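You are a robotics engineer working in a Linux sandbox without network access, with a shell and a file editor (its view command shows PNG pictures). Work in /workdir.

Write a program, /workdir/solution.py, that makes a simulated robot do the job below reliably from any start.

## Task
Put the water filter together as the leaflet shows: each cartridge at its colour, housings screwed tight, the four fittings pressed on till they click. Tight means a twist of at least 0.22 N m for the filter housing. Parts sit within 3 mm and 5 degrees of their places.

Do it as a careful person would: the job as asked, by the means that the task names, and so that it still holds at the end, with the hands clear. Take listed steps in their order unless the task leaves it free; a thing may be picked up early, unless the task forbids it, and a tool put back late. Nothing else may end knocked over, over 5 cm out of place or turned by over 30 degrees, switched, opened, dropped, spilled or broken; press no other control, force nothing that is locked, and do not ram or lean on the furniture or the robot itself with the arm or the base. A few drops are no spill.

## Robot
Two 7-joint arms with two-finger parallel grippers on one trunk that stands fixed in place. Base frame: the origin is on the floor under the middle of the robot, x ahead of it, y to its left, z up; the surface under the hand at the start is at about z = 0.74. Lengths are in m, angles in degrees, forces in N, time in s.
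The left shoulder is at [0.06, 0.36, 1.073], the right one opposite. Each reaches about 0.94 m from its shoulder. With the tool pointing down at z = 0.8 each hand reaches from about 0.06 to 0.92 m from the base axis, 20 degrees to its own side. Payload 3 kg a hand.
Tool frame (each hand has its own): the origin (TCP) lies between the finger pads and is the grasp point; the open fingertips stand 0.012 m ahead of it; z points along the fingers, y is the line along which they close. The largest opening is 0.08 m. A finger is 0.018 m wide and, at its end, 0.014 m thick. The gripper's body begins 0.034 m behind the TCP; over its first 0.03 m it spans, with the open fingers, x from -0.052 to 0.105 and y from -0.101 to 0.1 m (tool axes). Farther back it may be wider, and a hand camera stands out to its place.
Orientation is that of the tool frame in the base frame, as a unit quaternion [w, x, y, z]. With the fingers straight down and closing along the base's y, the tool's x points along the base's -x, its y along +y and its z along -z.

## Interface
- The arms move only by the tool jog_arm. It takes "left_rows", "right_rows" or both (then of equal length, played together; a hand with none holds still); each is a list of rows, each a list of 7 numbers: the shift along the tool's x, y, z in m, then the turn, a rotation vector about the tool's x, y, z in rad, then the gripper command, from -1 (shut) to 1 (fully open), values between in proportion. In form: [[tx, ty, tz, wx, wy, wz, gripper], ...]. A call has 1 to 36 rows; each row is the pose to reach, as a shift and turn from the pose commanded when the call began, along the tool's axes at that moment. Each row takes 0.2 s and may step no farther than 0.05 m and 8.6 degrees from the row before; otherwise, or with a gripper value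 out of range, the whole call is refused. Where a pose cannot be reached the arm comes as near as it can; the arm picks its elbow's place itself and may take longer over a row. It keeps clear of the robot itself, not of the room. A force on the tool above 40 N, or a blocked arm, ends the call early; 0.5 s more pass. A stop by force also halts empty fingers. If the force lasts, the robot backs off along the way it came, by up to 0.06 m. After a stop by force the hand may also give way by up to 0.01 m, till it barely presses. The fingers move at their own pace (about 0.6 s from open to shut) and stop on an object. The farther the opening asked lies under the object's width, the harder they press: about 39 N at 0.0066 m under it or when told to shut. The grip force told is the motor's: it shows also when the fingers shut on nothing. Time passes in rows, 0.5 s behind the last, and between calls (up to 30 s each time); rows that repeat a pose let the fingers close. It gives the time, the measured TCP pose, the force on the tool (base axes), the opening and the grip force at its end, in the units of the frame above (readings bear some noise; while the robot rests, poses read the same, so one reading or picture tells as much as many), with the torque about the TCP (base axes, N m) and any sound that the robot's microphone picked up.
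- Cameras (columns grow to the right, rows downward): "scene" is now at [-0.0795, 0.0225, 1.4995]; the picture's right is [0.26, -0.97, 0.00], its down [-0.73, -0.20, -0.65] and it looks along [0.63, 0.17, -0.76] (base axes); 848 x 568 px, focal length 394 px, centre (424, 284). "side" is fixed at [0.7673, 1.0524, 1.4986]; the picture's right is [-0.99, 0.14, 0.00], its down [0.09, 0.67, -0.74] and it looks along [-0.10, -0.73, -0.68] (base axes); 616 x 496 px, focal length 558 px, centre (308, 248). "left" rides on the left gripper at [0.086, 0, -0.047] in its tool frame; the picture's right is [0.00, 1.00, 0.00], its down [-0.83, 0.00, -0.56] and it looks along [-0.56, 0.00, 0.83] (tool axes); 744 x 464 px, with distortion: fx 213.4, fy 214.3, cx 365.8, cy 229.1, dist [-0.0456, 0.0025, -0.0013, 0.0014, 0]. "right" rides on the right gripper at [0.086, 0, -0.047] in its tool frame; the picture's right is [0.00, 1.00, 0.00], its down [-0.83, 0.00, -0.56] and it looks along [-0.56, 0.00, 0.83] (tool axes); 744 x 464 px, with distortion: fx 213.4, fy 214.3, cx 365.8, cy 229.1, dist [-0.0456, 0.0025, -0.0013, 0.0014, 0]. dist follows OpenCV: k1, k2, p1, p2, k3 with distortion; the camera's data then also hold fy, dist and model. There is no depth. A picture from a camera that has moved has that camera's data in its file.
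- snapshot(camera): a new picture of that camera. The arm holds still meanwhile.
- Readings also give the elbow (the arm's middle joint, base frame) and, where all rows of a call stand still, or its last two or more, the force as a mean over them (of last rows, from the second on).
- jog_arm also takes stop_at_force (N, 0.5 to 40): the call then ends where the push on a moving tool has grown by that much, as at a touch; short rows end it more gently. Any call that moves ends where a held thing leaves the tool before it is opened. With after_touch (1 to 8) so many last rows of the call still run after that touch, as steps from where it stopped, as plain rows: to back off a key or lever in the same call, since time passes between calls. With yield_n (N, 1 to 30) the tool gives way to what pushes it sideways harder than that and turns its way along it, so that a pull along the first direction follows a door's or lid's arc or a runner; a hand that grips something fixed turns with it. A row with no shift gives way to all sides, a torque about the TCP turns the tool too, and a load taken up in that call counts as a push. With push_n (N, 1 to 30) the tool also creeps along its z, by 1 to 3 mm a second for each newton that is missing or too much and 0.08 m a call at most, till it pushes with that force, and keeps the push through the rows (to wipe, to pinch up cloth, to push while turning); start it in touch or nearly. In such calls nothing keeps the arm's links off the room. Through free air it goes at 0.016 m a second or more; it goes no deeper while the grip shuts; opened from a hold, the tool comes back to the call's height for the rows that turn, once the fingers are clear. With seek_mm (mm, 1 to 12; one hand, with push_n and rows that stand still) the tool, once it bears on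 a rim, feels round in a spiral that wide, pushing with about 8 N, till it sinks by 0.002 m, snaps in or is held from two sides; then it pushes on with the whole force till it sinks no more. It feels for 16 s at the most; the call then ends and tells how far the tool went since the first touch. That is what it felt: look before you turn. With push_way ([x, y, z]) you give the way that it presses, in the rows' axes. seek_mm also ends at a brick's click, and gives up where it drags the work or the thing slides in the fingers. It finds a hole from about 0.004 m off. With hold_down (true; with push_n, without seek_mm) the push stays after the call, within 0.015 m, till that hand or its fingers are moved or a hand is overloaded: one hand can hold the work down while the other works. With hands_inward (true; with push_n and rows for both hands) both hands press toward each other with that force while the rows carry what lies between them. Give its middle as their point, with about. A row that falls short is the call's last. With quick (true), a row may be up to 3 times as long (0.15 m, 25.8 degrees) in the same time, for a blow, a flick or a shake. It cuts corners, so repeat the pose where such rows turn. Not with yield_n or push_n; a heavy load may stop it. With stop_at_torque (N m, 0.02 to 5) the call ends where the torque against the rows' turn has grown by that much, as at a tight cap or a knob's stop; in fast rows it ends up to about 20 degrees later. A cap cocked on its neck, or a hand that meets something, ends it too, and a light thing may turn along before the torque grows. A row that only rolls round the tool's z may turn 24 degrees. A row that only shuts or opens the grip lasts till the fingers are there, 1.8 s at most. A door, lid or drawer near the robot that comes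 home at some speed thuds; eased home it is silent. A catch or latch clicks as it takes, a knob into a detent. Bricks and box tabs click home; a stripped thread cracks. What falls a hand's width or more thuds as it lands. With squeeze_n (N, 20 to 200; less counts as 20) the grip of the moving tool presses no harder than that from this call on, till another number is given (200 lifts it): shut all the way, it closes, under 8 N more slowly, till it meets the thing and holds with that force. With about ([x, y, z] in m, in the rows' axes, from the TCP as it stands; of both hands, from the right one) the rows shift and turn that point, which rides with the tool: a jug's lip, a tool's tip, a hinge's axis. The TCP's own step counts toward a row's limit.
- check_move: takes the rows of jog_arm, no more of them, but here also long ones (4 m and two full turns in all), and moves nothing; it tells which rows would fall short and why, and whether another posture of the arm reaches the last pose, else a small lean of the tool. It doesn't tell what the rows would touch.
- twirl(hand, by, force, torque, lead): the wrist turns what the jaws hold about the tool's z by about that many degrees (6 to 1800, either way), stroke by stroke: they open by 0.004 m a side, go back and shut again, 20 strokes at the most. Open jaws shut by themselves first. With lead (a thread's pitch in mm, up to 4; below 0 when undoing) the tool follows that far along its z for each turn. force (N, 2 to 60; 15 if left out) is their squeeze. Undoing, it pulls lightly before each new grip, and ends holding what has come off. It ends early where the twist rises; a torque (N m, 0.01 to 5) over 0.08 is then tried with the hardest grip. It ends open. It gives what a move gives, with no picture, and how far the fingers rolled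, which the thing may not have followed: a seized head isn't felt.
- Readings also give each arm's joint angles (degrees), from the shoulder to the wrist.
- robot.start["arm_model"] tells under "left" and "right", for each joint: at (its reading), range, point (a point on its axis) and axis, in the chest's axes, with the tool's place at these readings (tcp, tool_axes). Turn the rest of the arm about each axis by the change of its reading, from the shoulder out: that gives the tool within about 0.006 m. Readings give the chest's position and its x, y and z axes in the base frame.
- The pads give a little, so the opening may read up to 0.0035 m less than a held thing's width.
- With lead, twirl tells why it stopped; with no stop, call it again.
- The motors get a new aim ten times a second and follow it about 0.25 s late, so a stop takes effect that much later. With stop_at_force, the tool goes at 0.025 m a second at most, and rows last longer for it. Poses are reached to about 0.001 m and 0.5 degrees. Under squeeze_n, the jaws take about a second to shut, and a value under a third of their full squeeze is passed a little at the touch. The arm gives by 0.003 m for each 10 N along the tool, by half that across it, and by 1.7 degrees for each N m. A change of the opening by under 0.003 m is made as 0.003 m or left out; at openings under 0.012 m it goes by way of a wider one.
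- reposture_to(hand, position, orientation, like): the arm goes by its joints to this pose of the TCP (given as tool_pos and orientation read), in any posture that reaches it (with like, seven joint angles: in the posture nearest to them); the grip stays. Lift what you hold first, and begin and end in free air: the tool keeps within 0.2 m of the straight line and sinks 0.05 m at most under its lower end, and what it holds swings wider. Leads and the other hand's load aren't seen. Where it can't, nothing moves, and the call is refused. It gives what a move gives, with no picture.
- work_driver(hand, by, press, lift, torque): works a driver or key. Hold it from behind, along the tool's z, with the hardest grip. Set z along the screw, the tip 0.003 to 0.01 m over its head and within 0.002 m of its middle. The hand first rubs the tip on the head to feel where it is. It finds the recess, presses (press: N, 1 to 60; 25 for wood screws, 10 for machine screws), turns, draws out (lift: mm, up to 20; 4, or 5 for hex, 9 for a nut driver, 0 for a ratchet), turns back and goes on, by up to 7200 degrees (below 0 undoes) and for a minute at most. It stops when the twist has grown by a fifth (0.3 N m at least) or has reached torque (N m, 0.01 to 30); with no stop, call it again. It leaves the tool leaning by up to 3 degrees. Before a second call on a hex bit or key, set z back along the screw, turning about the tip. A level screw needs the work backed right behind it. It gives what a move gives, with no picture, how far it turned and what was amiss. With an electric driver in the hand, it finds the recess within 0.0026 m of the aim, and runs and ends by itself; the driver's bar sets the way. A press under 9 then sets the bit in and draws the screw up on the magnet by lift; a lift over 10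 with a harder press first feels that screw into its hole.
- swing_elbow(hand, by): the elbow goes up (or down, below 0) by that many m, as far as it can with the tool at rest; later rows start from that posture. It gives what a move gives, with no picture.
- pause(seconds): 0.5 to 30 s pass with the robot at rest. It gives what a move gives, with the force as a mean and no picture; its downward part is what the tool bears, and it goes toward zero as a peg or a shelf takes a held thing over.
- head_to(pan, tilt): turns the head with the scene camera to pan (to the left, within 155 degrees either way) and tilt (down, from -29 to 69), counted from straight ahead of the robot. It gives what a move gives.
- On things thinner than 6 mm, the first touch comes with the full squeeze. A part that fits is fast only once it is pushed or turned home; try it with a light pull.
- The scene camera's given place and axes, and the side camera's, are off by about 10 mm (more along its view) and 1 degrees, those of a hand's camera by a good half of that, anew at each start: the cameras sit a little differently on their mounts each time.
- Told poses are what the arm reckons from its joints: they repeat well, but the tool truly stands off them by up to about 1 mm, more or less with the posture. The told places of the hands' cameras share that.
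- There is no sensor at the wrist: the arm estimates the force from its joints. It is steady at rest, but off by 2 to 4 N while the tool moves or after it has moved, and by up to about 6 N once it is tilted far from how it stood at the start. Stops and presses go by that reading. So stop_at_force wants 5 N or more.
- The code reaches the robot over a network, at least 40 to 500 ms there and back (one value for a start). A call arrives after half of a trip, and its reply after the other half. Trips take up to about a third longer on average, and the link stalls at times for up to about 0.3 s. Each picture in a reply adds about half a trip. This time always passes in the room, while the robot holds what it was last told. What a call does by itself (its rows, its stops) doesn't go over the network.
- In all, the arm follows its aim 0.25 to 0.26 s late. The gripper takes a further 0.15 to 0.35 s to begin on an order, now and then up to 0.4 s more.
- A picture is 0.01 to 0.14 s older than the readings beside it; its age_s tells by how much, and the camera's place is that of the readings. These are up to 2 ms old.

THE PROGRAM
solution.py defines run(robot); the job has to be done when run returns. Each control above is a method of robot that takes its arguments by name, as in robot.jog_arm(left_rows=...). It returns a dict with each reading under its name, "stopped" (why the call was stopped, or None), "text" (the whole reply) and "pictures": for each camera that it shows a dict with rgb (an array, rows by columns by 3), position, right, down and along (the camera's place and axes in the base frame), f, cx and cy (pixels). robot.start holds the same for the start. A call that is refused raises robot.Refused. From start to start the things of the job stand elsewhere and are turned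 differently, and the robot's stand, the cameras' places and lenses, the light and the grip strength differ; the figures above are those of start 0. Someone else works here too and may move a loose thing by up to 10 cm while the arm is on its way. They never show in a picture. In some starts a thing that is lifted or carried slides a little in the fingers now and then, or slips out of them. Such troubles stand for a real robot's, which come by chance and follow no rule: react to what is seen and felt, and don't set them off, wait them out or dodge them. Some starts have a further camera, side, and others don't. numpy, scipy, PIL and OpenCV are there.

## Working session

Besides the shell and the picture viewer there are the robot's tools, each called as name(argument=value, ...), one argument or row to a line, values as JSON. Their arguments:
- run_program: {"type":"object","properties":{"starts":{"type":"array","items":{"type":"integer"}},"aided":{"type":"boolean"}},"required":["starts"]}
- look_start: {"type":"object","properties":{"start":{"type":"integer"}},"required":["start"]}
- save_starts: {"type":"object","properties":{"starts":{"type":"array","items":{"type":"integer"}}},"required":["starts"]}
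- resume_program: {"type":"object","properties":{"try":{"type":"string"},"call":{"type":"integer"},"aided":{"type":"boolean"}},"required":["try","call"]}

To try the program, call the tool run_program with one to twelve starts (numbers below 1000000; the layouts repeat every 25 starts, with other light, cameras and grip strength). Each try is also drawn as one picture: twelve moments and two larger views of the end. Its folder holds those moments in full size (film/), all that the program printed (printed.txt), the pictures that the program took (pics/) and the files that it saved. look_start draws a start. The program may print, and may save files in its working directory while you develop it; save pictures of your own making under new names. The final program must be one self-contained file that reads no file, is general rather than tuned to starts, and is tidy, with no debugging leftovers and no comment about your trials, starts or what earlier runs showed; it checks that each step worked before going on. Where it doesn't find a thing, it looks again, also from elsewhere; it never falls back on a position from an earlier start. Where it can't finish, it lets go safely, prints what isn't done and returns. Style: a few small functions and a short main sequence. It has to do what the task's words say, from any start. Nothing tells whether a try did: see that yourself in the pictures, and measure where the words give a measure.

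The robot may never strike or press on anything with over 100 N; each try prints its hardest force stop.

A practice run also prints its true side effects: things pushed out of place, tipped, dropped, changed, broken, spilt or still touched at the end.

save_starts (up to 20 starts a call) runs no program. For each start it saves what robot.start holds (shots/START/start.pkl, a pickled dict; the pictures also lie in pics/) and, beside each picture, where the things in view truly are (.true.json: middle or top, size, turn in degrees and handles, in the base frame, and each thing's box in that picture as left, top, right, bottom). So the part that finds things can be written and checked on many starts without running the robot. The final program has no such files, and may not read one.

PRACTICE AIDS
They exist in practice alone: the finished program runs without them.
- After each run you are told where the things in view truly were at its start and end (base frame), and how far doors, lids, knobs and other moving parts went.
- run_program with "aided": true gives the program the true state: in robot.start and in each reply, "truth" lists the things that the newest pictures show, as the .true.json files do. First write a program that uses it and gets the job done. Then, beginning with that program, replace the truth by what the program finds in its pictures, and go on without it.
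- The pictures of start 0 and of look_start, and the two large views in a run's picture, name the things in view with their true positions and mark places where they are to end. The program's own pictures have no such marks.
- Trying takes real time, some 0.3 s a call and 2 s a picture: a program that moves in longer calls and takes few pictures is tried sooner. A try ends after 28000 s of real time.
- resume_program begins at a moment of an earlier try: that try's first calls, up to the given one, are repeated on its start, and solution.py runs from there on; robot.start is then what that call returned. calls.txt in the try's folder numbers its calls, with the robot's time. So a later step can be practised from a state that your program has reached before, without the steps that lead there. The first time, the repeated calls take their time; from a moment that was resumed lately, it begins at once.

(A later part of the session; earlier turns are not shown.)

```bash
cd /workdir; cat src/b_vision.py src/b2_parts.py
```

```text
# ---------------------------------------------------------------- seeing

# Hues as log(R/G), log(G/B) after white balance.
HUES = {"yellow": (0.15, 1.13), "green": (-0.8, 0.57), "orange": (0.68, 1.1), "red": (1.4, 0.08),
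        "rubber": (1.05, 0.3), "blue": (-0.68, -0.68)}
PAINTS = list(HUES) + ["black", "white", "dark", "steel"]
STEEL = PAINTS.index("steel")


def paint_maps(rgb):
    """How likely each pixel is to have each paint."""
    def hues(image):
        return -np.diff(np.log(image + 0.04), axis=-1)

    sample = rgb[::4, ::4].reshape(-1, 3)
    sample = sample[np.linalg.norm(hues(sample / 255) - 0.05, axis=-1) < 0.2]
    white = np.median(sample[sample[:, 1] >= np.percentile(sample[:, 1], 75)], 0)
    hue, light = hues(rgb / white), (rgb / white).max(-1)
    maps = {"steel": np.exp(-(hue ** 2).sum(-1) / 0.2)}
    for name, centre in HUES.items():
        centre = np.float32(centre)
        deeper = np.maximum(hue @ centre / (centre @ centre), 1)
        maps[name] = np.exp(-((hue / deeper[..., None] - centre) ** 2).sum(-1) / 0.2)
    maps["black"] = np.clip((0.5 - light) / 0.25, 0, 1) * maps["steel"]
    maps["dark"] = np.clip(1.5 - 2 * light / (cv2.dilate(light, np.ones((15, 15))) + 0.01), 0, 1)
    maps["white"] = np.clip((light - 0.25) / 0.35, 0, 1) * maps["steel"] ** 2
    return np.stack([maps[name] for name in PAINTS]).astype(np.float32)


def streak_map(rgb):
    """The way that the brightness changes at each pixel, as a complex number of twice its angle."""
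    down, right = np.gradient(np.log(rgb + 10), axis=(0, 1))
    slope = right + 1j * down
    return (slope ** 2).sum(-1) / ((np.abs(slope) ** 2).sum(-1) + 0.006)


class View:
    """A picture of the hand camera. `mount` is how far the camera stands off its told place."""

    def __init__(self, picture, arm, mount):
        self.rgb, self.mount = picture["rgb"].astype(np.float32), mount
        self.told = np.array(picture["position"])
        self.told_axes = Rotation.from_matrix(np.c_[picture["right"], picture["down"], picture["along"]]).as_matrix()
        self.focal, self.centre = np.array([picture["f"], picture["fy"]]), np.array([picture["cx"], picture["cy"]])
        self.lens = picture["dist"]
        smooth = cv2.GaussianBlur(self.rgb, (0, 0), 0.7)
        self.paints, self.streaks = paint_maps(smooth), streak_map(smooth)
        self.free = np.pad(np.ones(np.array(smooth.shape[:2]) - 4, np.float32), 2)
        self.fingers = np.split(arm.position + finger_points(arm.width) @ arm.axes.T, 2)
        self.free = self.without([arm.position + BODY[BODY[:, 0] < 0.025] @ arm.axes.T]).free

    def without(self, clouds):
        """The same picture, less what these clouds of points cover."""
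        view = copy.copy(self)
        view.free = self.free.copy()
        for points in clouds:
            if ((points - self.eye) @ self.told_axes[:, 2]).min() > 0:
                cv2.fillConvexPoly(view.free, cv2.convexHull(self.pixels(points).astype(np.int32)), 0)
        return view

    @property
    def eye(self):
        return self.told + self.told_axes @ self.mount[:3]

    def pixels(self, points):
        seen = (points - self.eye) @ (self.told_axes @ turned(self.mount[3:]))
        x, y = np.moveaxis(seen[..., :2] / np.maximum(seen[..., 2:], 1e-3), -1, 0)
        k1, k2, p1, p2, k3 = self.lens
        r2 = np.minimum(x * x + y * y, 5)
        gain = 1 + r2 * (k1 + r2 * (k2 + r2 * k3))
        return np.stack([x * gain + 2 * p1 * x * y + p2 * (r2 + 2 * x * x),
                         y * gain + 2 * p2 * x * y + p1 * (r2 + 2 * y * y)], -1) * self.focal + self.centre

    def index(self, pixels):
        return tuple(np.clip(np.rint(pixels[..., k]), 0, self.free.shape[1 - k] - 1).astype(int) for k in (1, 0))

    def normals(self, edges):
        """The middle of each edge in the picture, and the way to its inside."""
        ends = self.pixels(edges)
        return ends.mean(-2), unit(ends[..., 1, :] - ends[..., 0, :])[..., ::-1] * [1, -1]

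    def contrast(self, edges, paints, depth):
        """For each edge, how much more its inside has its paint than its outside; and whether it is in view."""
        middle, inward = self.normals(edges)
        reach = np.maximum(depth * self.focal[0] / np.linalg.norm(edges[..., 0, :] - self.eye, axis=-1), 1.5)
        inside, outside = (self.index(middle + sign * inward * reach[..., None]) for sign in (1, -1))
        contrast = self.paints[(paints, *inside)] - self.paints[(paints, *outside)]
        if (paints == STEEL).any():  # it mirrors its surroundings, so its streaks tell more than its colour
            contrast = 0.4 * contrast + 0.6 * (self.streaks[self.index(middle)] * (inward @ [1, -1j]) ** 2).real
        seen = self.free[inside] * self.free[outside]
        return seen * contrast, seen

    def trace(self, edges, paints, window):
        """Finds each edge within so many pixels, to a fraction of a pixel."""
        middle, inward = self.normals(edges)
        steps = np.arange(-window - 2, window + 2.1, 0.5)
        line = (middle[:, None] + inward[:, None] * steps[:, None]).astype(np.float32)
        colours = cv2.remap(self.rgb, line[..., 0], line[..., 1], cv2.INTER_CUBIC)
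        slope = gaussian_filter1d(np.linalg.norm(colours[:, 5:-3] - colours[:, 3:-5], axis=-1), 1, axis=1)
        paint, free = self.paints[(paints[:, None], *self.index(line))], self.free[self.index(line)]
        gain = (paint[:, 8:] - paint[:, :-8] + 0.3 * (paints[:, None] == STEEL)) * free[:, 8:] * free[:, :-8]
        each = np.arange(len(line))
        best = np.clip((slope * (gain > 0.2)).argmax(1), 1, slope.shape[1] - 2)
        before, peak, after = (slope[each, best + k] for k in (-1, 0, 1))
        shift = steps[best + 4] + 0.25 * (before - after) / np.minimum(before - 2 * peak + after, -1e-6)
        found = (gain[each, best] > 0.2) & (peak > 4) & (peak >= before) & (peak >= after)
        return middle + inward * shift[:, None], inward * found[:, None]


class Shape:
    """Cylinders (paint, one end, other end, radius) and flat marks (paint, line anticlockwise round it)."""

    def __init__(self, cylinders, marks=()):
        self.cylinders = cylinders
        paints, starts, ends, radii = zip(*cylinders)
        self.paints = np.array([PAINTS.index(paint) if paint else -1 for paint in paints])
        self.starts, self.radii, spans = np.array(starts, float), np.array(radii), np.subtract(ends, starts)
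        self.ways, self.lengths = unit(spans), np.linalg.norm(spans, axis=1)
        rims, cores = [], []
        for start, span, way, radius in zip(self.starts, spans, self.ways, radii):
            across, count = unit(np.cross(way, [0.3, 1, 0.1])), int(np.clip(radius / 0.0005, 8, 40))
            spokes = turned(np.arange(count)[:, None] * way * 2 * np.pi / count) @ across
            rims += [np.c_[end + radius * spokes, np.cross(way, spokes)] for end in (start, start + span)]
            count = int(np.clip(span @ way / 0.003, 1, 20))
            cores += [[*(start + span * (k + 0.5) / count), *way, radius] for k in range(count)]
        self.rims, self.cores = np.vstack(rims), np.array(cores)
        self.marks = [(edge, PAINTS.index(paint)) for paint, line in marks for edge in zip(line, line[1:])]

    def paint_at(self, eye, points):
        """The paint that the ray from the eye through each point meets first."""
        rays, offsets = (points - eye)[:, None], eye - self.starts
        climb, level = (rays * self.ways).sum(-1) + 1e-12, (offsets * self.ways).sum(-1)
        rays, offsets = rays - climb[..., None] * self.ways, offsets - level[:, None] * self.ways
        a, b = (rays ** 2).sum(-1) + 1e-12, (rays * offsets).sum(-1)
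        root = np.sqrt(np.maximum(b * b - a * ((offsets ** 2).sum(-1) - self.radii ** 2), 0))
        caps = np.array([-level / climb, (self.lengths - level) / climb])
        enter, leave = np.maximum((-b - root) / a, caps.min(0)), np.minimum((root - b) / a, caps.max(0))
        enter[enter >= leave] = np.inf
        return np.where(np.isfinite(enter).any(1), self.paints[enter.argmin(1)], -1)

    def outline(self, eye):
        """Seen from a point of its own frame: short edges that run anticlockwise round a paint, and that paint."""
        core, way, radius = self.cores[:, :3], self.cores[:, 3:6], self.cores[:, 6:]
        side = np.cross(core - eye, way)
        sine = np.minimum(radius / (np.linalg.norm(side, axis=1, keepdims=True) + 1e-9), 1)
        near, wide = core + radius * sine * np.cross(unit(side), way), radius * unit(side) * np.sqrt(1 - sine ** 2)
        points, ways = np.hsplit(np.vstack([self.rims, np.c_[near + wide, way], np.c_[near - wide, way]]), 2)
        inward = np.cross(ways, unit(points - eye))
        left, right = (self.paint_at(eye, points + sign * 0.0002 * unit(inward)) for sign in (1, -1))
        keep = np.tile((left != right) & (np.linalg.norm(inward, axis=1) > 0.2), 2) & (np.r_[left, right] >= 0)
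        edges = points[:, None] + ways[:, None] * [[-0.0005], [0.0005]]
        edges, paints = zip(*zip(np.r_[edges, edges[:, ::-1]][keep], np.r_[left, right][keep]), *self.marks)
        return np.array(edges), np.array(paints)


def place_axes(place):
    """A place is [x, y, z, yaw, tilt x, tilt y]: the thing is turned about its own axis, then tipped."""
    return turned(np.radians(place[..., [4, 5, 3]] * [1, 1, 0])) @ turned(UP * np.radians(place[..., 3:4]))


def placed(points, place):
    """From a thing's frame to the robot's."""
    return place[:3] + points @ place_axes(place).T


def tilt_of(place):
    return np.hypot(*place[4:])


def upright(place):
    return tilt_of(place) < 15


def support(views, shape, places, depth=0.0012, every=1, least_seen=0.6):
    """How well the pictures bear out a thing at each of these places, from 0 to about 0.8."""
    places = np.atleast_2d(places)
    axes, sums = place_axes(places), np.zeros((2, len(places)))
    for view in views:
        eyes = np.einsum("ni,nij->nj", view.eye - places[:, :3], axes)
        sides = np.rint(unit(eyes) * 4) @ [1, 10, 100]
        for side in np.unique(sides):
            same = np.flatnonzero(sides == side)
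            edges, paints = shape.outline(eyes[same].mean(0))
            for some in np.array_split(same, len(same) // 2000 + 1):
                moved = places[some, None, None, :3] + edges[::every] @ axes[some, None].swapaxes(-1, -2)
                sums[:, some] += np.mean(view.contrast(moved, paints[::every], depth), -1)
    return sums[0] / np.maximum(sums[1], least_seen)


def refine(views, shape, place, freedom, windows=(5, 3, 2, 1.5), mount_spread=np.zeros(6)):
    """Fits a place to the edges in the pictures; with mount_spread, the camera's mount as well.

    `freedom` is how far off each number of the place may be, or rows of changes that are as likely.
    """
    mount = views[0].mount
    values = np.r_[place, mount]
    steps = block_diag(np.diag(freedom) if np.ndim(freedom) == 1 else freedom, np.diag(mount_spread))
    steps = steps[steps.any(1)]
    offset = np.r_[np.zeros(6), mount] @ np.linalg.pinv(steps)

    def misses(values):
        mount[:] = values[6:]
        return np.concatenate([((view.pixels(placed(own, values[:6])).mean(1) - found) * inward).sum(1)
                               for view, own, (found, inward) in traced])

    for window in windows:
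        traced = []
        for view in views:
            own, paints = shape.outline((view.eye - values[:3]) @ place_axes(values))
            traced.append((view, own, view.trace(placed(own, values[:6]), paints, window)))
        miss, change = misses(values), np.zeros(len(steps))
        slopes = np.array([(misses(values + 0.01 * step) - miss) / 0.01 for step in steps])
        for scale in np.linspace(window, max(0.4, window / 4), 6):
            weighted = slopes / (1 + ((miss + change @ slopes) / scale) ** 2)
            change = -np.linalg.solve(weighted @ slopes.T + np.eye(len(steps)), weighted @ miss + offset)
        values, offset = values + change @ steps, offset + change
        mount[:] = values[6:]
    return values[:6]


def grid(middle, reach, step):
    steps = np.arange(-reach, reach + 1e-6, step)
    return middle[:2] + np.stack(np.meshgrid(steps, steps), -1).reshape(-1, 2)


def search(views, kind, spots, postures):
    """Tries a thing in these postures at these spots; yields the best places."""
    spots, places = np.pad(spots, ((0, 0), (0, 4))), [np.zeros((0, 6))]
    for view in views:
        close, found = spots[np.linalg.norm(spots[:, :2] - view.eye[:2], axis=1) < 0.5], []
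        for posture, axes in zip(postures, place_axes(postures)):
            near = close + posture
            for paint, point in kind.marks:
                pixels = view.index(view.pixels(near[:, :3] + axes @ point))
                near = near[view.paints[PAINTS.index(paint)][pixels] * view.free[pixels] > 0.3]
            found.append(near[::len(near) * len(postures) // 400000 + 1])
        found = np.vstack(found)
        if len(found):
            places.append(found[np.argsort(-support([view], kind.shape, found, kind.grain, 7))[:600]])
    places = np.unique(np.vstack(places), axis=0)
    scores = support(views, kind.shape, places, kind.grain, 2, 0.8) if len(places) else []
    while len(places) and scores.max() > 0.08:
        best = places[scores.argmax()]
        yield best
        apart = np.linalg.norm(places[:, :2] - best[:2], axis=1) > 0.016
        places, scores = places[apart], scores[apart]



# ---------------------------------------------------------------- the parts

def stack(*layers, at=(0, 0)):
    return [(paint, [*at, low], [*at, high], radius) for paint, low, high, radius in layers]


def pipe(paint, line, radius):
    return [(paint, start, end, radius) for start, end in zip(line, line[1:])]


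def circle(x, y, z, radius, span=180):
    return [x, y, z] + radius * heading(np.linspace(-span, span, 21 if span == 180 else 13))


def rectangle(paint, x, y, z, half_x, half_y):
    corners = [x, y, z] + np.array([[1, 1, 0], [-1, 1, 0], [-1, -1, 0], [1, -1, 0]]) * [half_x, half_y, 0]
    return [(paint, np.linspace(a, b, int(np.clip(np.linalg.norm(b - a) / 0.004, 5, 14)))[1:-1])
            for a, b in zip(corners, np.roll(corners, -1, 0))]


def grips(pitches, turns, point, width):
    """Ways to take an upright part: azimuth from its x axis, pitch, the TCP in its frame, its width there."""
    return [(turn, pitch, *point, width) for turn in turns for pitch in pitches]


def side_grips(slopes, turns, points, width, shy=0.008):
    """Ways to take a part that lies on its side, `shy` of its axis so that the fingertips clear the table."""
    hands = [(0, pitch) for pitch in (*slopes, 70, 90, 110)] + [(180, -pitch) for pitch in (70, 90, 110)]
    return [(turn + flip, pitch, *(point - shy * heading(turn)), width)
            for turn in turns for point in points for flip, pitch in hands]


@dataclass(eq=False)
class Kind:
    name: str
    shape: Shape
    marks: list  # (paint, point) that a search starts from
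    least: float  # support that counts as seen
    rest: float  # height of its frame over the table as it is laid out
    posts: list  # (x, radius, top) of upright cylinders that cover it
    grips: list = None
    side_grips: list = ()
    play: float = 0.014  # how much wider than the part the jaws open to take it
    entry: float = 0.014  # how far above its seat it begins to engage
    keyed: bool = False  # whether its yaw matters
    grain: float = 0.002  # the step of a search
    stemmed: bool = False  # whether it stands in a holder
    lean: float = 0  # how far it then tips towards its x
    glints: list = ()  # marks that show while it is in the hand
    slides: tuple = (0.002, 0.0007, 0.006, 8, 0)  # usual shift (ahead, sideways, up), pitch and roll in the jaws

    @property
    def all_grips(self):
        return np.array([*self.grips, *self.side_grips])

    def shape_at(self, place):
        hidden = self.stemmed and upright(place)
        return Shape(stack((None, 0, 0.0138, 0.0105)) + self.shape.cylinders[1:]) if hidden else self.shape

    def standing(self, point, yaws=(0,)):
        return np.array([[*point[:3], yaw, *self.lean * heading(yaw + 90)[:2]] for yaw in yaws])

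    def spun(self, place, turn):
        """The place after a turn about its own axis or, if it leans in a holder, about the upright."""
        if self.lean and upright(place):
            return self.standing(place, [place[3] + turn])[0]
        return place + [0, 0, 0, turn, 0, 0]

    def resting(self, levels, tilts, step=6):
        """Its places when tipped by these angles, with its middle over the origin and its lowest point at a level."""
        places = [np.r_[0, 0, 0, way + turn, tilt * heading(way + 90)[:2]] for tilt in tilts
                  for way in (range(0, 360, step) if tilt or self.keyed else [0])
                  for turn in ((90, -90) if tilt and self.keyed else [0])]
        return np.array([place - [*cloud.mean(0)[:2], cloud[:, 2].min() - level, 0, 0, 0]
                         for place, cloud in zip(places, map(self.cloud, places)) for level in levels])

    def cloud(self, place):
        return placed(self.shape.rims[::2, :3], place)


# The base's frame: origin on its top at the middle collar, x to the inlet end, y to the labels.
COLLARS = {"green": -0.088, "yellow": 0.088, "black": 0.0}
DRAIN, INLET, TAP, OUTLET = (0.158, 0.0237), (0.158, -0.0223), (-0.162, 0.0238), (-0.162, -0.022)
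LEANS = range(-50, 56, 5)
SINKS = (0, 0, 0.006, 0, 0)  # of a small fitting in the jaws, pictures tell the height alone
SLOPES = range(35, 51, 5)
BEND = 0.0132 * heading(np.linspace(180, 90, 4))[:, [0, 2, 1]]
ARCH = np.vstack([[0, 0, 0.036], [0.0132, 0, 0.0876] + BEND, [0.0246, 0, 0.0876] + BEND[::-1] * [-1, 1, 1],
                  [0.0378, 0, 0.0803]])

BASE = Kind("base", Shape(
    stack(("red", 0, 0.0127, 0.0101), (None, 0, 0.0128, 0.0049), at=DRAIN)
    + stack(("blue", 0, 0.0127, 0.0101), (None, 0, 0.0128, 0.0049), at=INLET),
    [("orange", circle(*TAP, 0, 0.0107)), ("black", circle(*OUTLET, 0.0128, 0.005)),
     *rectangle("white", -0.004, 0.0004, -0.0015, 0.184, 0.0477),
     *[side for paint, x in COLLARS.items() for side in rectangle(paint, x, 0.0378, 0, 0.0239, 0.0049)]]),
    [(paint, [x, 0.0378, 0]) for paint, x in COLLARS.items()], 0.17, 0.034,
    [(x, 0.05, 0) for x in np.linspace(-0.15, 0.15, 9)], keyed=True, grain=0.003)
SEAL = Kind("seal", Shape(pipe("rubber", 0.0262 * heading(np.linspace(0, 360, 31)), 0.0023)),
            [("rubber", [0.0262, 0, 0]), ("rubber", [-0.013, 0.0227, 0])], 0.25, 0.0183, [(0, 0.0285, 0.0023)],
            grips([0], [0], (0, 0.0253, 0.0113), 0.0046)
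            + [(0, lean, -0.008 * np.sin(np.radians(lean)), 0.0253 * side, 0.008 * np.cos(np.radians(lean)), 0.0046)
               for lean in (-45, -30, -15, 15, 30, 45) for side in (1, -1)],
            play=0.0085, entry=0.0148, slides=(0.002, 0.0007, 0.0012, 8, 8))
CARTRIDGES = {paint: Kind(
    paint + " cartridge", Shape(stack(("white", 0.0008, 0.008, 0.019), (paint, 0.008, 0.082, 0.0185),
                                      ("white", 0.082, 0.0892, 0.019), ("black", 0.0007, 0.0893, 0.0042))),
    [(paint, [0, 0, 0.016]), (paint, [0, 0, 0.028])], 0.22, 0, [(0, 0.019, 0.09)],
    grips(range(-20, 21, 5), [0], (0, 0, 0.074), 0.0376) + grips(range(25, 51, 5), [0], (0, 0, 0.08), 0.0376)
    + grips([50], [0], (-0.005, 0, 0.083), 0.0376),
    side_grips([], [0], np.outer([0.025, 0.045, 0.065], UP), 0.0376, 0.007), play=0.02, entry=0.016) for paint in COLLARS}
HOUSING = Kind("housing", Shape(stack(("blue", 0.0013, 0.0132, 0.0285), (None, 0.0132, 0.0882, 0.0271),
                                      ("blue", 0.0882, 0.0906, 0.0274), ("blue", 0.0906, 0.1071, 0.0169))),
               [("blue", [0, y, 0.103]) for y in (-0.008, 0.008)], 0.15, 0, [(0, 0.0285, 0.096), (0, 0.018, 0.108)],
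               grips([0], [0], (0, 0, 0.079), 0.0543) + grips(range(10, 51, 5), [0], (0, 0, 0.083), 0.0543),
               side_grips([], [0], np.outer([0.03, 0.05, 0.07], UP), 0.0543, 0.004), play=0.02, entry=0.087, grain=0.0025)
STOPPER = Kind("stopper", Shape(stack(("red", 0.0008, 0.014, 0.0047), ("red", 0.014, 0.0264, 0.0086))),
               [("red", [0, 0, 0.02])], 0.3, 0.0085, [(0, 0.0086, 0.027)],
               grips(LEANS, [0], (0, 0, 0.0305), 0.0165), side_grips(SLOPES, [0], [(0, 0, 0.026)], 0.0165),
               stemmed=True, slides=SINKS)
ELBOW = Kind("elbow", Shape(stack(("blue", 0.0005, 0.014, 0.0047), ("blue", 0.014, 0.0332, 0.009),
                                  ("blue", 0.0332, 0.036, 0.0061)) + pipe("blue", [[0, 0, 0.026], [0.0195, 0, 0.026]], 0.0064)),
             [("blue", [0, 0, 0.026]), ("blue", [0.015, 0, 0.026])], 0.17, 0.008, [(0, 0.009, 0.036), (0.013, 0.007, 0.033)],
             grips(LEANS, [90, -90], (0.0055, 0, 0.031), 0.0281) + grips(LEANS, [0, 180], (0.002, 0, 0.031), 0.0175),
             side_grips(SLOPES, [90, -90], [(0.0055, 0, 0.03)], 0.0281), keyed=True, stemmed=True, slides=SINKS)
KNOB = Kind("knob", Shape(stack(("orange", 0.0003, 0.0177, 0.0123), ("orange", 0.0177, 0.0188, 0.011))),
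            [("orange", [0, 0, 0.012])], 0.3, 0.0085, [(0, 0.0123, 0.019)],
            grips(range(-30, 31, 5), [0], (0, 0, 0.018), 0.024), side_grips(SLOPES, [0], [(0, 0, 0.017)], 0.024, 0.005),
            slides=SINKS)
SPOUT = Kind("spout", Shape(stack(("steel", 0.001, 0.0143, 0.0045), ("steel", 0.0143, 0.035, 0.009)) + pipe("steel", ARCH, 0.0051)),
             [("steel", point) for point in ARCH[[0, 1, 4, 8]]], 0.14, 0.008,
             [(x, 0.0075, 0.108) for x in (0, 0.013, 0.026, 0.039)],
             grips(LEANS, [0, 180], (0.014, 0, 0.098), 0.0101), side_grips(SLOPES, [90, -90], [(0, 0, 0.058)], 0.0101),
             play=0.036, keyed=True, stemmed=True, lean=5,
             glints=[("white", circle(0, 0, 0.0336, 0.009, 40)), ("white", circle(0, 0, 0.036, 0.0068, -40))])
FITTINGS = {KNOB: -0.0775, STOPPER: -0.0275, ELBOW: 0.0275, SPOUT: 0.0875}  # where they stand along their board
BOARD = Kind("board", Shape([hole for x in (-0.0275, 0.0275) for hole in stack(("dark", 0.0139, 0.014, 0.005), at=(x, 0))]),
             [("dark", [x, 0, 0.014]) for x in (-0.0275, 0.0275)], 0.5, 0.008, [], keyed=True)

# The leaflet's steps: each part with its seat [x, y, z, yaw] in the base's frame.
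LEAFLET = [[(SEAL, [x, 0, 0.002, 0]) for x in COLLARS.values()],
           [(CARTRIDGES[paint], [x, 0, 0, 0]) for paint, x in COLLARS.items()],
           [(HOUSING, [x, 0, 0.004, 0]) for x in COLLARS.values()],
           [(STOPPER, [*DRAIN, 0, 0])], [(ELBOW, [*INLET, 0, 90])], [(KNOB, [*TAP, 0, 0])], [(SPOUT, [*OUTLET, 0, 90])]]
```

```bash
cd /workdir; cat src/c_plan.py
```

```text
# ---------------------------------------------------------------- what is known

TABLE = 0.74
PEDESTAL = 0.016  # the height of the discs that the seals are laid out on


@dataclass(eq=False)
class Part:
    kind: Kind
    place: np.ndarray = None  # where it was last seen or left
    home: np.ndarray = None  # where it was laid out
    seat: list = None
    lost: bool = False
    touched: bool = False
    fitted: bool = False  # it sits in its seat
    done: bool = False


@dataclass
class Load:
    """The part in the hand, with its origin and axes in the tool's frame and the width of the grip."""
    part: Part
    origin: np.ndarray
    axes: np.ndarray
    width: float

    def place(self, arm):
        axes = arm.axes @ self.axes
        tilt = Rotation.align_vectors([axes[:, 2]], [UP])[0]
        yaw = bearing(tilt.inv().apply(axes[:, 0]))
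        return np.array([*arm.position + arm.axes @ self.origin, yaw, *tilt.as_rotvec(degrees=True)[:2]])

    def pose_for(self, place):
        pose = pose_of(place[:3], place_axes(place) @ self.axes.T)
        return pose - [*tool_axes(pose) @ self.origin, 0, 0]


class Job:
    """The arm, its camera and the scene. `bench` is the base's first place, which tells where the leaflets stand."""

    def __init__(self, robot):
        self.robot, self.arm, self.mount = robot, Arm(robot, "left"), np.zeros(6)
        self.parts, self.table = [Part(kind) for kind, _ in sum(LEAFLET, [])], TABLE
        self.base = self.bench = self.load = None
        self.board = Part(BOARD)

    def look(self):
        return View(self.robot.snapshot(camera="left")["pictures"]["left"], self.arm, self.mount)

    def over_base(self, pose):
        return np.array([*placed(np.array(pose[:3]), self.base), self.base[3] + pose[3], pose[4]])

    def seat(self, part):
        return np.array([*self.over_base([*part.seat, 0]), 0])

    def free_seats(self, part):
        taken = [other.seat for other in self.parts if other is not part]
        return [seat for kind, seat in sum(LEAFLET, []) if kind is part.kind and seat not in taken]

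    def target(self, part):
        """Where the hand lets a part go: a seal is laid on top of its collar."""
        return self.seat(part) + [0, 0, SEAL.entry * (part.kind is SEAL), 0, 0, 0]

    def holder(self, kind):
        return placed(np.array([FITTINGS[kind], 0, 0]), self.board.place)

    def socket(self, part):
        """Where a fitting can stand between two grips: the spout loose in its port, others in the stopper's holder."""
        return placed(np.r_[OUTLET, 0.002], self.base) if part.kind is SPOUT else self.holder(STOPPER)

    def loose(self, but=None):
        return [part for part in self.parts
                if part is not but and part.place is not None and not (part.fitted or part.lost)]

    def posts(self, but):
        """Upright cylinders (x, y, radius, top) round the base, the boards and all parts but one."""
        posts = posts_of(BASE, self.base)
        for x, y in {(x, y) for _, (x, y, _, _) in sum(LEAFLET, [])} - {but and tuple(but.seat[:2])}:
            posts.append((*placed(np.array([x, y, 0]), self.base)[:2], 0.0105 if y else 0.027, self.base[2] + 0.015))
        for part in self.parts:
            if part.kind.rest and part.home is not None:
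                posts.append((*part.home[:2], 0.042, self.table + 0.008))
                posts += [(*part.home[:2], 0.0285, self.table + PEDESTAL)] * (part.touched and part.kind is SEAL)
                posts += [(*part.home[:2], 0.0105, self.table + 0.022)] * part.kind.stemmed
            if part.fitted:
                posts += posts_of(part.kind, self.seat(part))
        return posts + [post for part in self.loose(but) for post in posts_of(part.kind, part.place)]


def posts_of(kind, place):
    lean = abs(np.sin(np.radians(tilt_of(place))))
    return [(x, y, radius, z + radius * lean) for offset, radius, top in kind.posts for x, y, z in
            placed(np.linspace([offset, 0, top], [offset, 0, 0], 1 + int(lean * top / 0.008)), place)]


# ---------------------------------------------------------------- planning

AZIMUTHS = np.arange(-180, 180, 10)
RELEASE = 0.005  # how much the jaws open to let a part go
PINCH = 0.008  # how far ahead of the TCP a part turns between the pads
LINK = 0.053  # radius of the wrist's links
UPPER_ARM, FOREARM = 0.3266, 0.3928


def hand_at(poses, points):
    return poses[:, None, :3] + points @ tool_axes(poses).swapaxes(1, 2)


def links_at(arm, poses):
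    """Points in the last links of the arm: first the wrist, last the forearm, which bulges to one side."""
    along, tcp = tool_axes(poses)[:, :, 2], poses[:, :3]
    flange = tcp - 0.207 * along
    side = unit(np.cross(arm.shoulder - flange, along))
    wrist = flange + 0.088 * np.cross(along, side)
    forearm = wrist + 0.11 * unit(arm.shoulder - wrist)
    return np.stack([wrist, flange, tcp - 0.14 * along, wrist + 0.085 * side, forearm, forearm + 0.075 * side], 1)


def wrist_bends(arm, poses, wrists):
    """The sine of how far the hand bends down from the forearm; the wrist hardly bends the other way."""
    line = wrists - arm.shoulder
    span = np.linalg.norm(line, axis=1, keepdims=True)
    slope = np.arccos(np.minimum((span ** 2 + FOREARM ** 2 - UPPER_ARM ** 2) / (2 * span * FOREARM), 1))
    under = unit(np.cross(line, np.cross(line, UP))) * np.cos(slope) - unit(line) * np.sin(slope)
    return (tool_axes(poses)[:, :, 2] * under).sum(1)


def clearance(job, points, posts):
    """Least distance of each set of points from the table and from upright cylinders."""
    least = (points[..., 2] - job.table).min(-1)
    for x, y, radius, top in posts:
        out, over = np.hypot(points[..., 0] - x, points[..., 1] - y) - radius, points[..., 2] - top
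        distance = np.where((out > 0) & (over > 0), np.hypot(out, over), np.maximum(out, over))
        least = np.minimum(least, distance.min(-1))
    return least


def leaflet_costs(job, poses):
    """Keeps the hand off the leaflets behind the base: one stands upright, the one at the inlet end leans back."""
    points = np.concatenate([poses[:, None, :3], hand_at(poses, BODY[::3]), links_at(job.arm, poses)], 1)
    x, y, z = np.moveaxis((points - job.bench[:3]) @ place_axes(job.bench), -1, 0)
    room = np.maximum(y + 0.1 - 0.06 * np.abs(x) + 0.7 * z * (x > 0.05), z - 0.235)
    room[:, -6:] -= LINK
    return np.maximum(np.minimum(room[:, 0] - 0.042, 0.02) - room.min(1), 0) ** 2 * 1e4


def pose_costs(job, poses, part, width):
    """How awkward each pose is with this part: little room, little reach to spare, much lean."""
    shoulder, links = job.arm.shoulder, links_at(job.arm, poses)
    posts = [post for post in job.posts(part) if np.linalg.norm(post[:2] - poses[0, :2]) < 0.35]
    room = np.minimum.reduce([clearance(job, hand_at(poses, BODY), posts), clearance(job, links, posts) - LINK,
                              2.5 * clearance(job, hand_at(poses, finger_points(width)), posts) + 0.004])
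    spare = UPPER_ARM + FOREARM - np.linalg.norm(links[:, 0] - shoulder, axis=1)
    bend, lean = wrist_bends(job.arm, poses, links[:, 0]), np.abs(poses[:, 4])
    roll = np.abs(wrapped(poses[:, 3] - bearing(poses[:, :3] - shoulder) + 45))
    costs = (np.maximum(0.025 - room, 0) ** 2 * 2e4 + np.maximum(0.02 - spare, 0) * 100 + np.maximum(0.2 - bend, 0) * 100
             + leaflet_costs(job, poses) + lean / 25 + roll / 200 + np.maximum(roll - 120, 0) / 10)
    return np.where((room > 0.002) & (spare > 0.001) & (bend > -0.15) & (roll + lean / 2 < 160), costs, np.inf)


def in_hand(grip):
    """The origin and the axes that a part has in the tool's frame with a grip."""
    axes = tool_axes(np.r_[0, 0, 0, grip[:2]]).T
    return -axes @ grip[2:5], axes


def grasp_poses(places, grip):
    """The poses for a grip on a part at these places, and by how much the level jaws miss its slant."""
    axes, hand = place_axes(places), tool_axes(np.r_[0, 0, 0, grip[:2]])
    poses = pose_of(places[..., :3] + axes @ (grip[2:5] + PINCH * hand[:, 2]), axes @ hand)
    poses[..., :3] -= PINCH * tool_axes(poses)[..., 2]
    return poses, np.abs(axes[..., 2, :] @ hand[:, 1])


def grip_costs(job, part, place, play, swings=(0,)):
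    """The cost of each grip on a part at a place, and by how much the part counts as turned for it."""
    kind = part.kind
    turns = np.array(swings) if kind.keyed else AZIMUTHS + bearing(place[4:]) - place[3]
    places = np.array([kind.spun(place, turn) if turn else place for turn in turns])
    costs = np.full((len(kind.all_grips), len(turns)), np.inf)
    for row, grip in zip(costs, kind.all_grips):
        poses, slant = grasp_poses(places, grip)
        fair = (slant < 0.35) & (np.abs(poses[:, 4]) < 60)
        if fair.any():
            row[fair] = pose_costs(job, poses[fair], part, grip[5] + play) + 100 * slant[fair] ** 2
            row += 1500 * (poses[:, 2].max() - poses[:, 2]) * (kind is SEAL)  # a tipped ring is freest at its top
    costs += kind.keyed * np.abs(turns) / 10
    costs[len(kind.grips):] += 3
    return costs.min(1), turns[costs.argmin(1)]


def spare_places(job, part):
    """Where a part can be set down to be gripped anew: in a socket, or where a seal or a housing was."""
    kind, lying, posts = part.kind, tilt_of(part.place) > 45, job.posts(part)
    places = [np.r_[job.socket(part), yaw, 0, 0] for yaw in (AZIMUTHS if kind.keyed else [0]) if kind.stemmed]
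    for other in job.parts:
        if other.touched and other.kind in (SEAL, HOUSING):
            level = job.table + PEDESTAL * (other.kind is SEAL)
            for posture in kind.resting([level], [0] * (not kind.stemmed) + [90] * bool(lying), 30):
                place = posture + [*other.home[:2], 0, 0, 0, 0]
                if clearance(job, kind.cloud(place) * [1, 1, 0] + UP * (level + 0.004), posts) > 0.003:
                    places.append(place)
    return places


def handier_end(job, part):
    """The ends of a lying cartridge are alike; gives its place with the one on top that is easier to take."""
    place = part.place
    other = np.r_[placed(0.09 * UP, place), 0, place[4:] * (1 - 180 / tilt_of(place))]
    return min([place, other], key=lambda end: grip_costs(job, part, end, part.kind.play)[0][:len(part.kind.grips)].min())


@dataclass
class Plan:
    grip: np.ndarray
    pick_turn: float
    spot: np.ndarray  # where the part goes; None for its seat
    put_turn: float

    def pick(self, part):
        return grasp_poses(part.kind.spun(part.place, self.pick_turn), self.grip)[0]

    def put(self, job, part):
        place = job.target(part) if self.spot is None else self.spot
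        if self.spot is not None and part.kind.stemmed and upright(place):
            place = np.r_[job.socket(part), place[3:]]
        return place + [0, 0, 0, self.put_turn, 0, 0]


def plan(job, part):
    """Chooses the grip, and where the part goes with it: to its seat, or to a place on the way there."""
    kind = part.kind
    if kind in CARTRIDGES.values() and not upright(part.place):
        part.place = handier_end(job, part)
    swings = range(-20, 21, 5) if kind is SPOUT and upright(part.place) else [0]  # the jaws turn it as they shut
    pick, pick_turns = grip_costs(job, part, part.place, kind.play, swings)
    if kind is SEAL and tilt_of(part.place) < 10 and np.isfinite(pick[0]):
        pick[1:] = np.inf
    puts, spots = [grip_costs(job, part, job.target(part), RELEASE)], [None]
    if kind is SPOUT:
        puts[0][0][len(kind.grips):] = np.inf  # it is pressed on by its top
    if (pick + puts[0][0]).min() > 14 and kind is not SEAL:
        spots += spare_places(job, part)
        puts += [grip_costs(job, part, spot, kind.play) for spot in spots[1:]]
    put, put_turns = np.swapaxes(puts, 0, 1)
    onward = np.r_[0, np.full(len(spots) - 1, np.inf)]
    for _ in range(2):
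        onward = np.minimum(onward, 6 + (put + (put + onward[:, None]).min(0)).min(1))
    costs = pick + put + onward[:, None]
    spot, grip = np.unravel_index(costs.argmin(), costs.shape)
    if np.isinf(costs.min()):
        raise Trouble("the hand finds no room")
    return Plan(kind.all_grips[grip], pick_turns[grip], spots[spot], put_turns[spot, grip])


def safe_heights(job, way):
    """The least height of each pose: a load is carried low, an empty hand goes over everything."""
    load, points = job.load, np.vstack([BODY[::2], finger_points(job.arm.width)])
    if not load:
        return way[:, 2] + job.table + 0.15 - hand_at(way, points)[..., 2].min(1)
    points = hand_at(way, np.vstack([points, load.origin + load.part.kind.cloud(np.zeros(6)) @ load.axes.T]))
    girth = np.r_[np.zeros(points.shape[1]), [LINK] * 6]
    x, y, z = np.moveaxis(np.concatenate([points, links_at(job.arm, way)], 1), -1, 0)
    ground = np.full(z.shape, job.table + 0.004)
    for post_x, post_y, radius, top in job.posts(load.part):
        ground[(np.hypot(x - post_x, y - post_y) < radius + girth + 0.012) & (ground < top)] = top
    gap = 0.02 if load.part.kind.rest else 0.04  # a tall part may slide far down in the jaws
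    return way[:, 2] + (ground + gap + girth - z).max(1)


def course(job, start, goal, *bends):
    """Poses from start to goal that pass over all that stands on the way, and the cost of going there."""
    corners = np.array([start[:2], *bends, goal[:2]])
    marks = np.cumsum([0, *np.linalg.norm(np.diff(corners, axis=0), axis=1) + 1e-6])
    length = marks[-1] + 0.002 * np.abs(goal - start)[3:].sum()
    shares = np.linspace(0, 1, int(length / 0.01) + 2)
    way = start + shares[:, None] * (goal - start)
    way[:, :2] = np.transpose([np.interp(shares * marks[-1], marks, column) for column in corners.T])
    heights = safe_heights(job, way)
    heights[[0, -1]] = np.maximum(heights[[0, -1]], [start[2], goal[2]])
    way[:, 2] = (heights - 2 * length * np.abs(shares - shares[:, None])).max(1)
    worry = leaflet_costs(job, way).mean() if job.bench is not None else 0
    return way, length * (way[:, 2].mean() - job.table + 0.01 * worry)


def travel(job, goal):
    """Goes to a pose, round or over whatever stands on the way."""
    arm = job.arm
    if not job.load and np.abs(arm.joints[:5:2]).max() > 110:
        arm.untwist()
    start, goal = arm.pose, arm.unwound(goal)
    pace = dict(speed=0.1, spin=30, roughly=True) if job.load else dict(roughly=True)
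    if np.abs(goal - start) @ [1, 1, 0, 0.002, 0.002] > 0.02:
        detours = [] if job.bench is None else [start[:2] + 0.1 * heading(job.bench[3] + turn)[:2] for turn in range(0, 181, 30)]
        way, _ = min([course(job, start, goal)] + [course(job, start, goal, bend) for bend in detours], key=lambda pair: pair[1])
        if way[0, 2] > start[2] + 0.002:
            arm.go(way[0], **pace)
        arm.go(*way, **pace)
    if np.abs(goal - arm.pose).max() > 0.0005:
        arm.go(goal, **pace)
```

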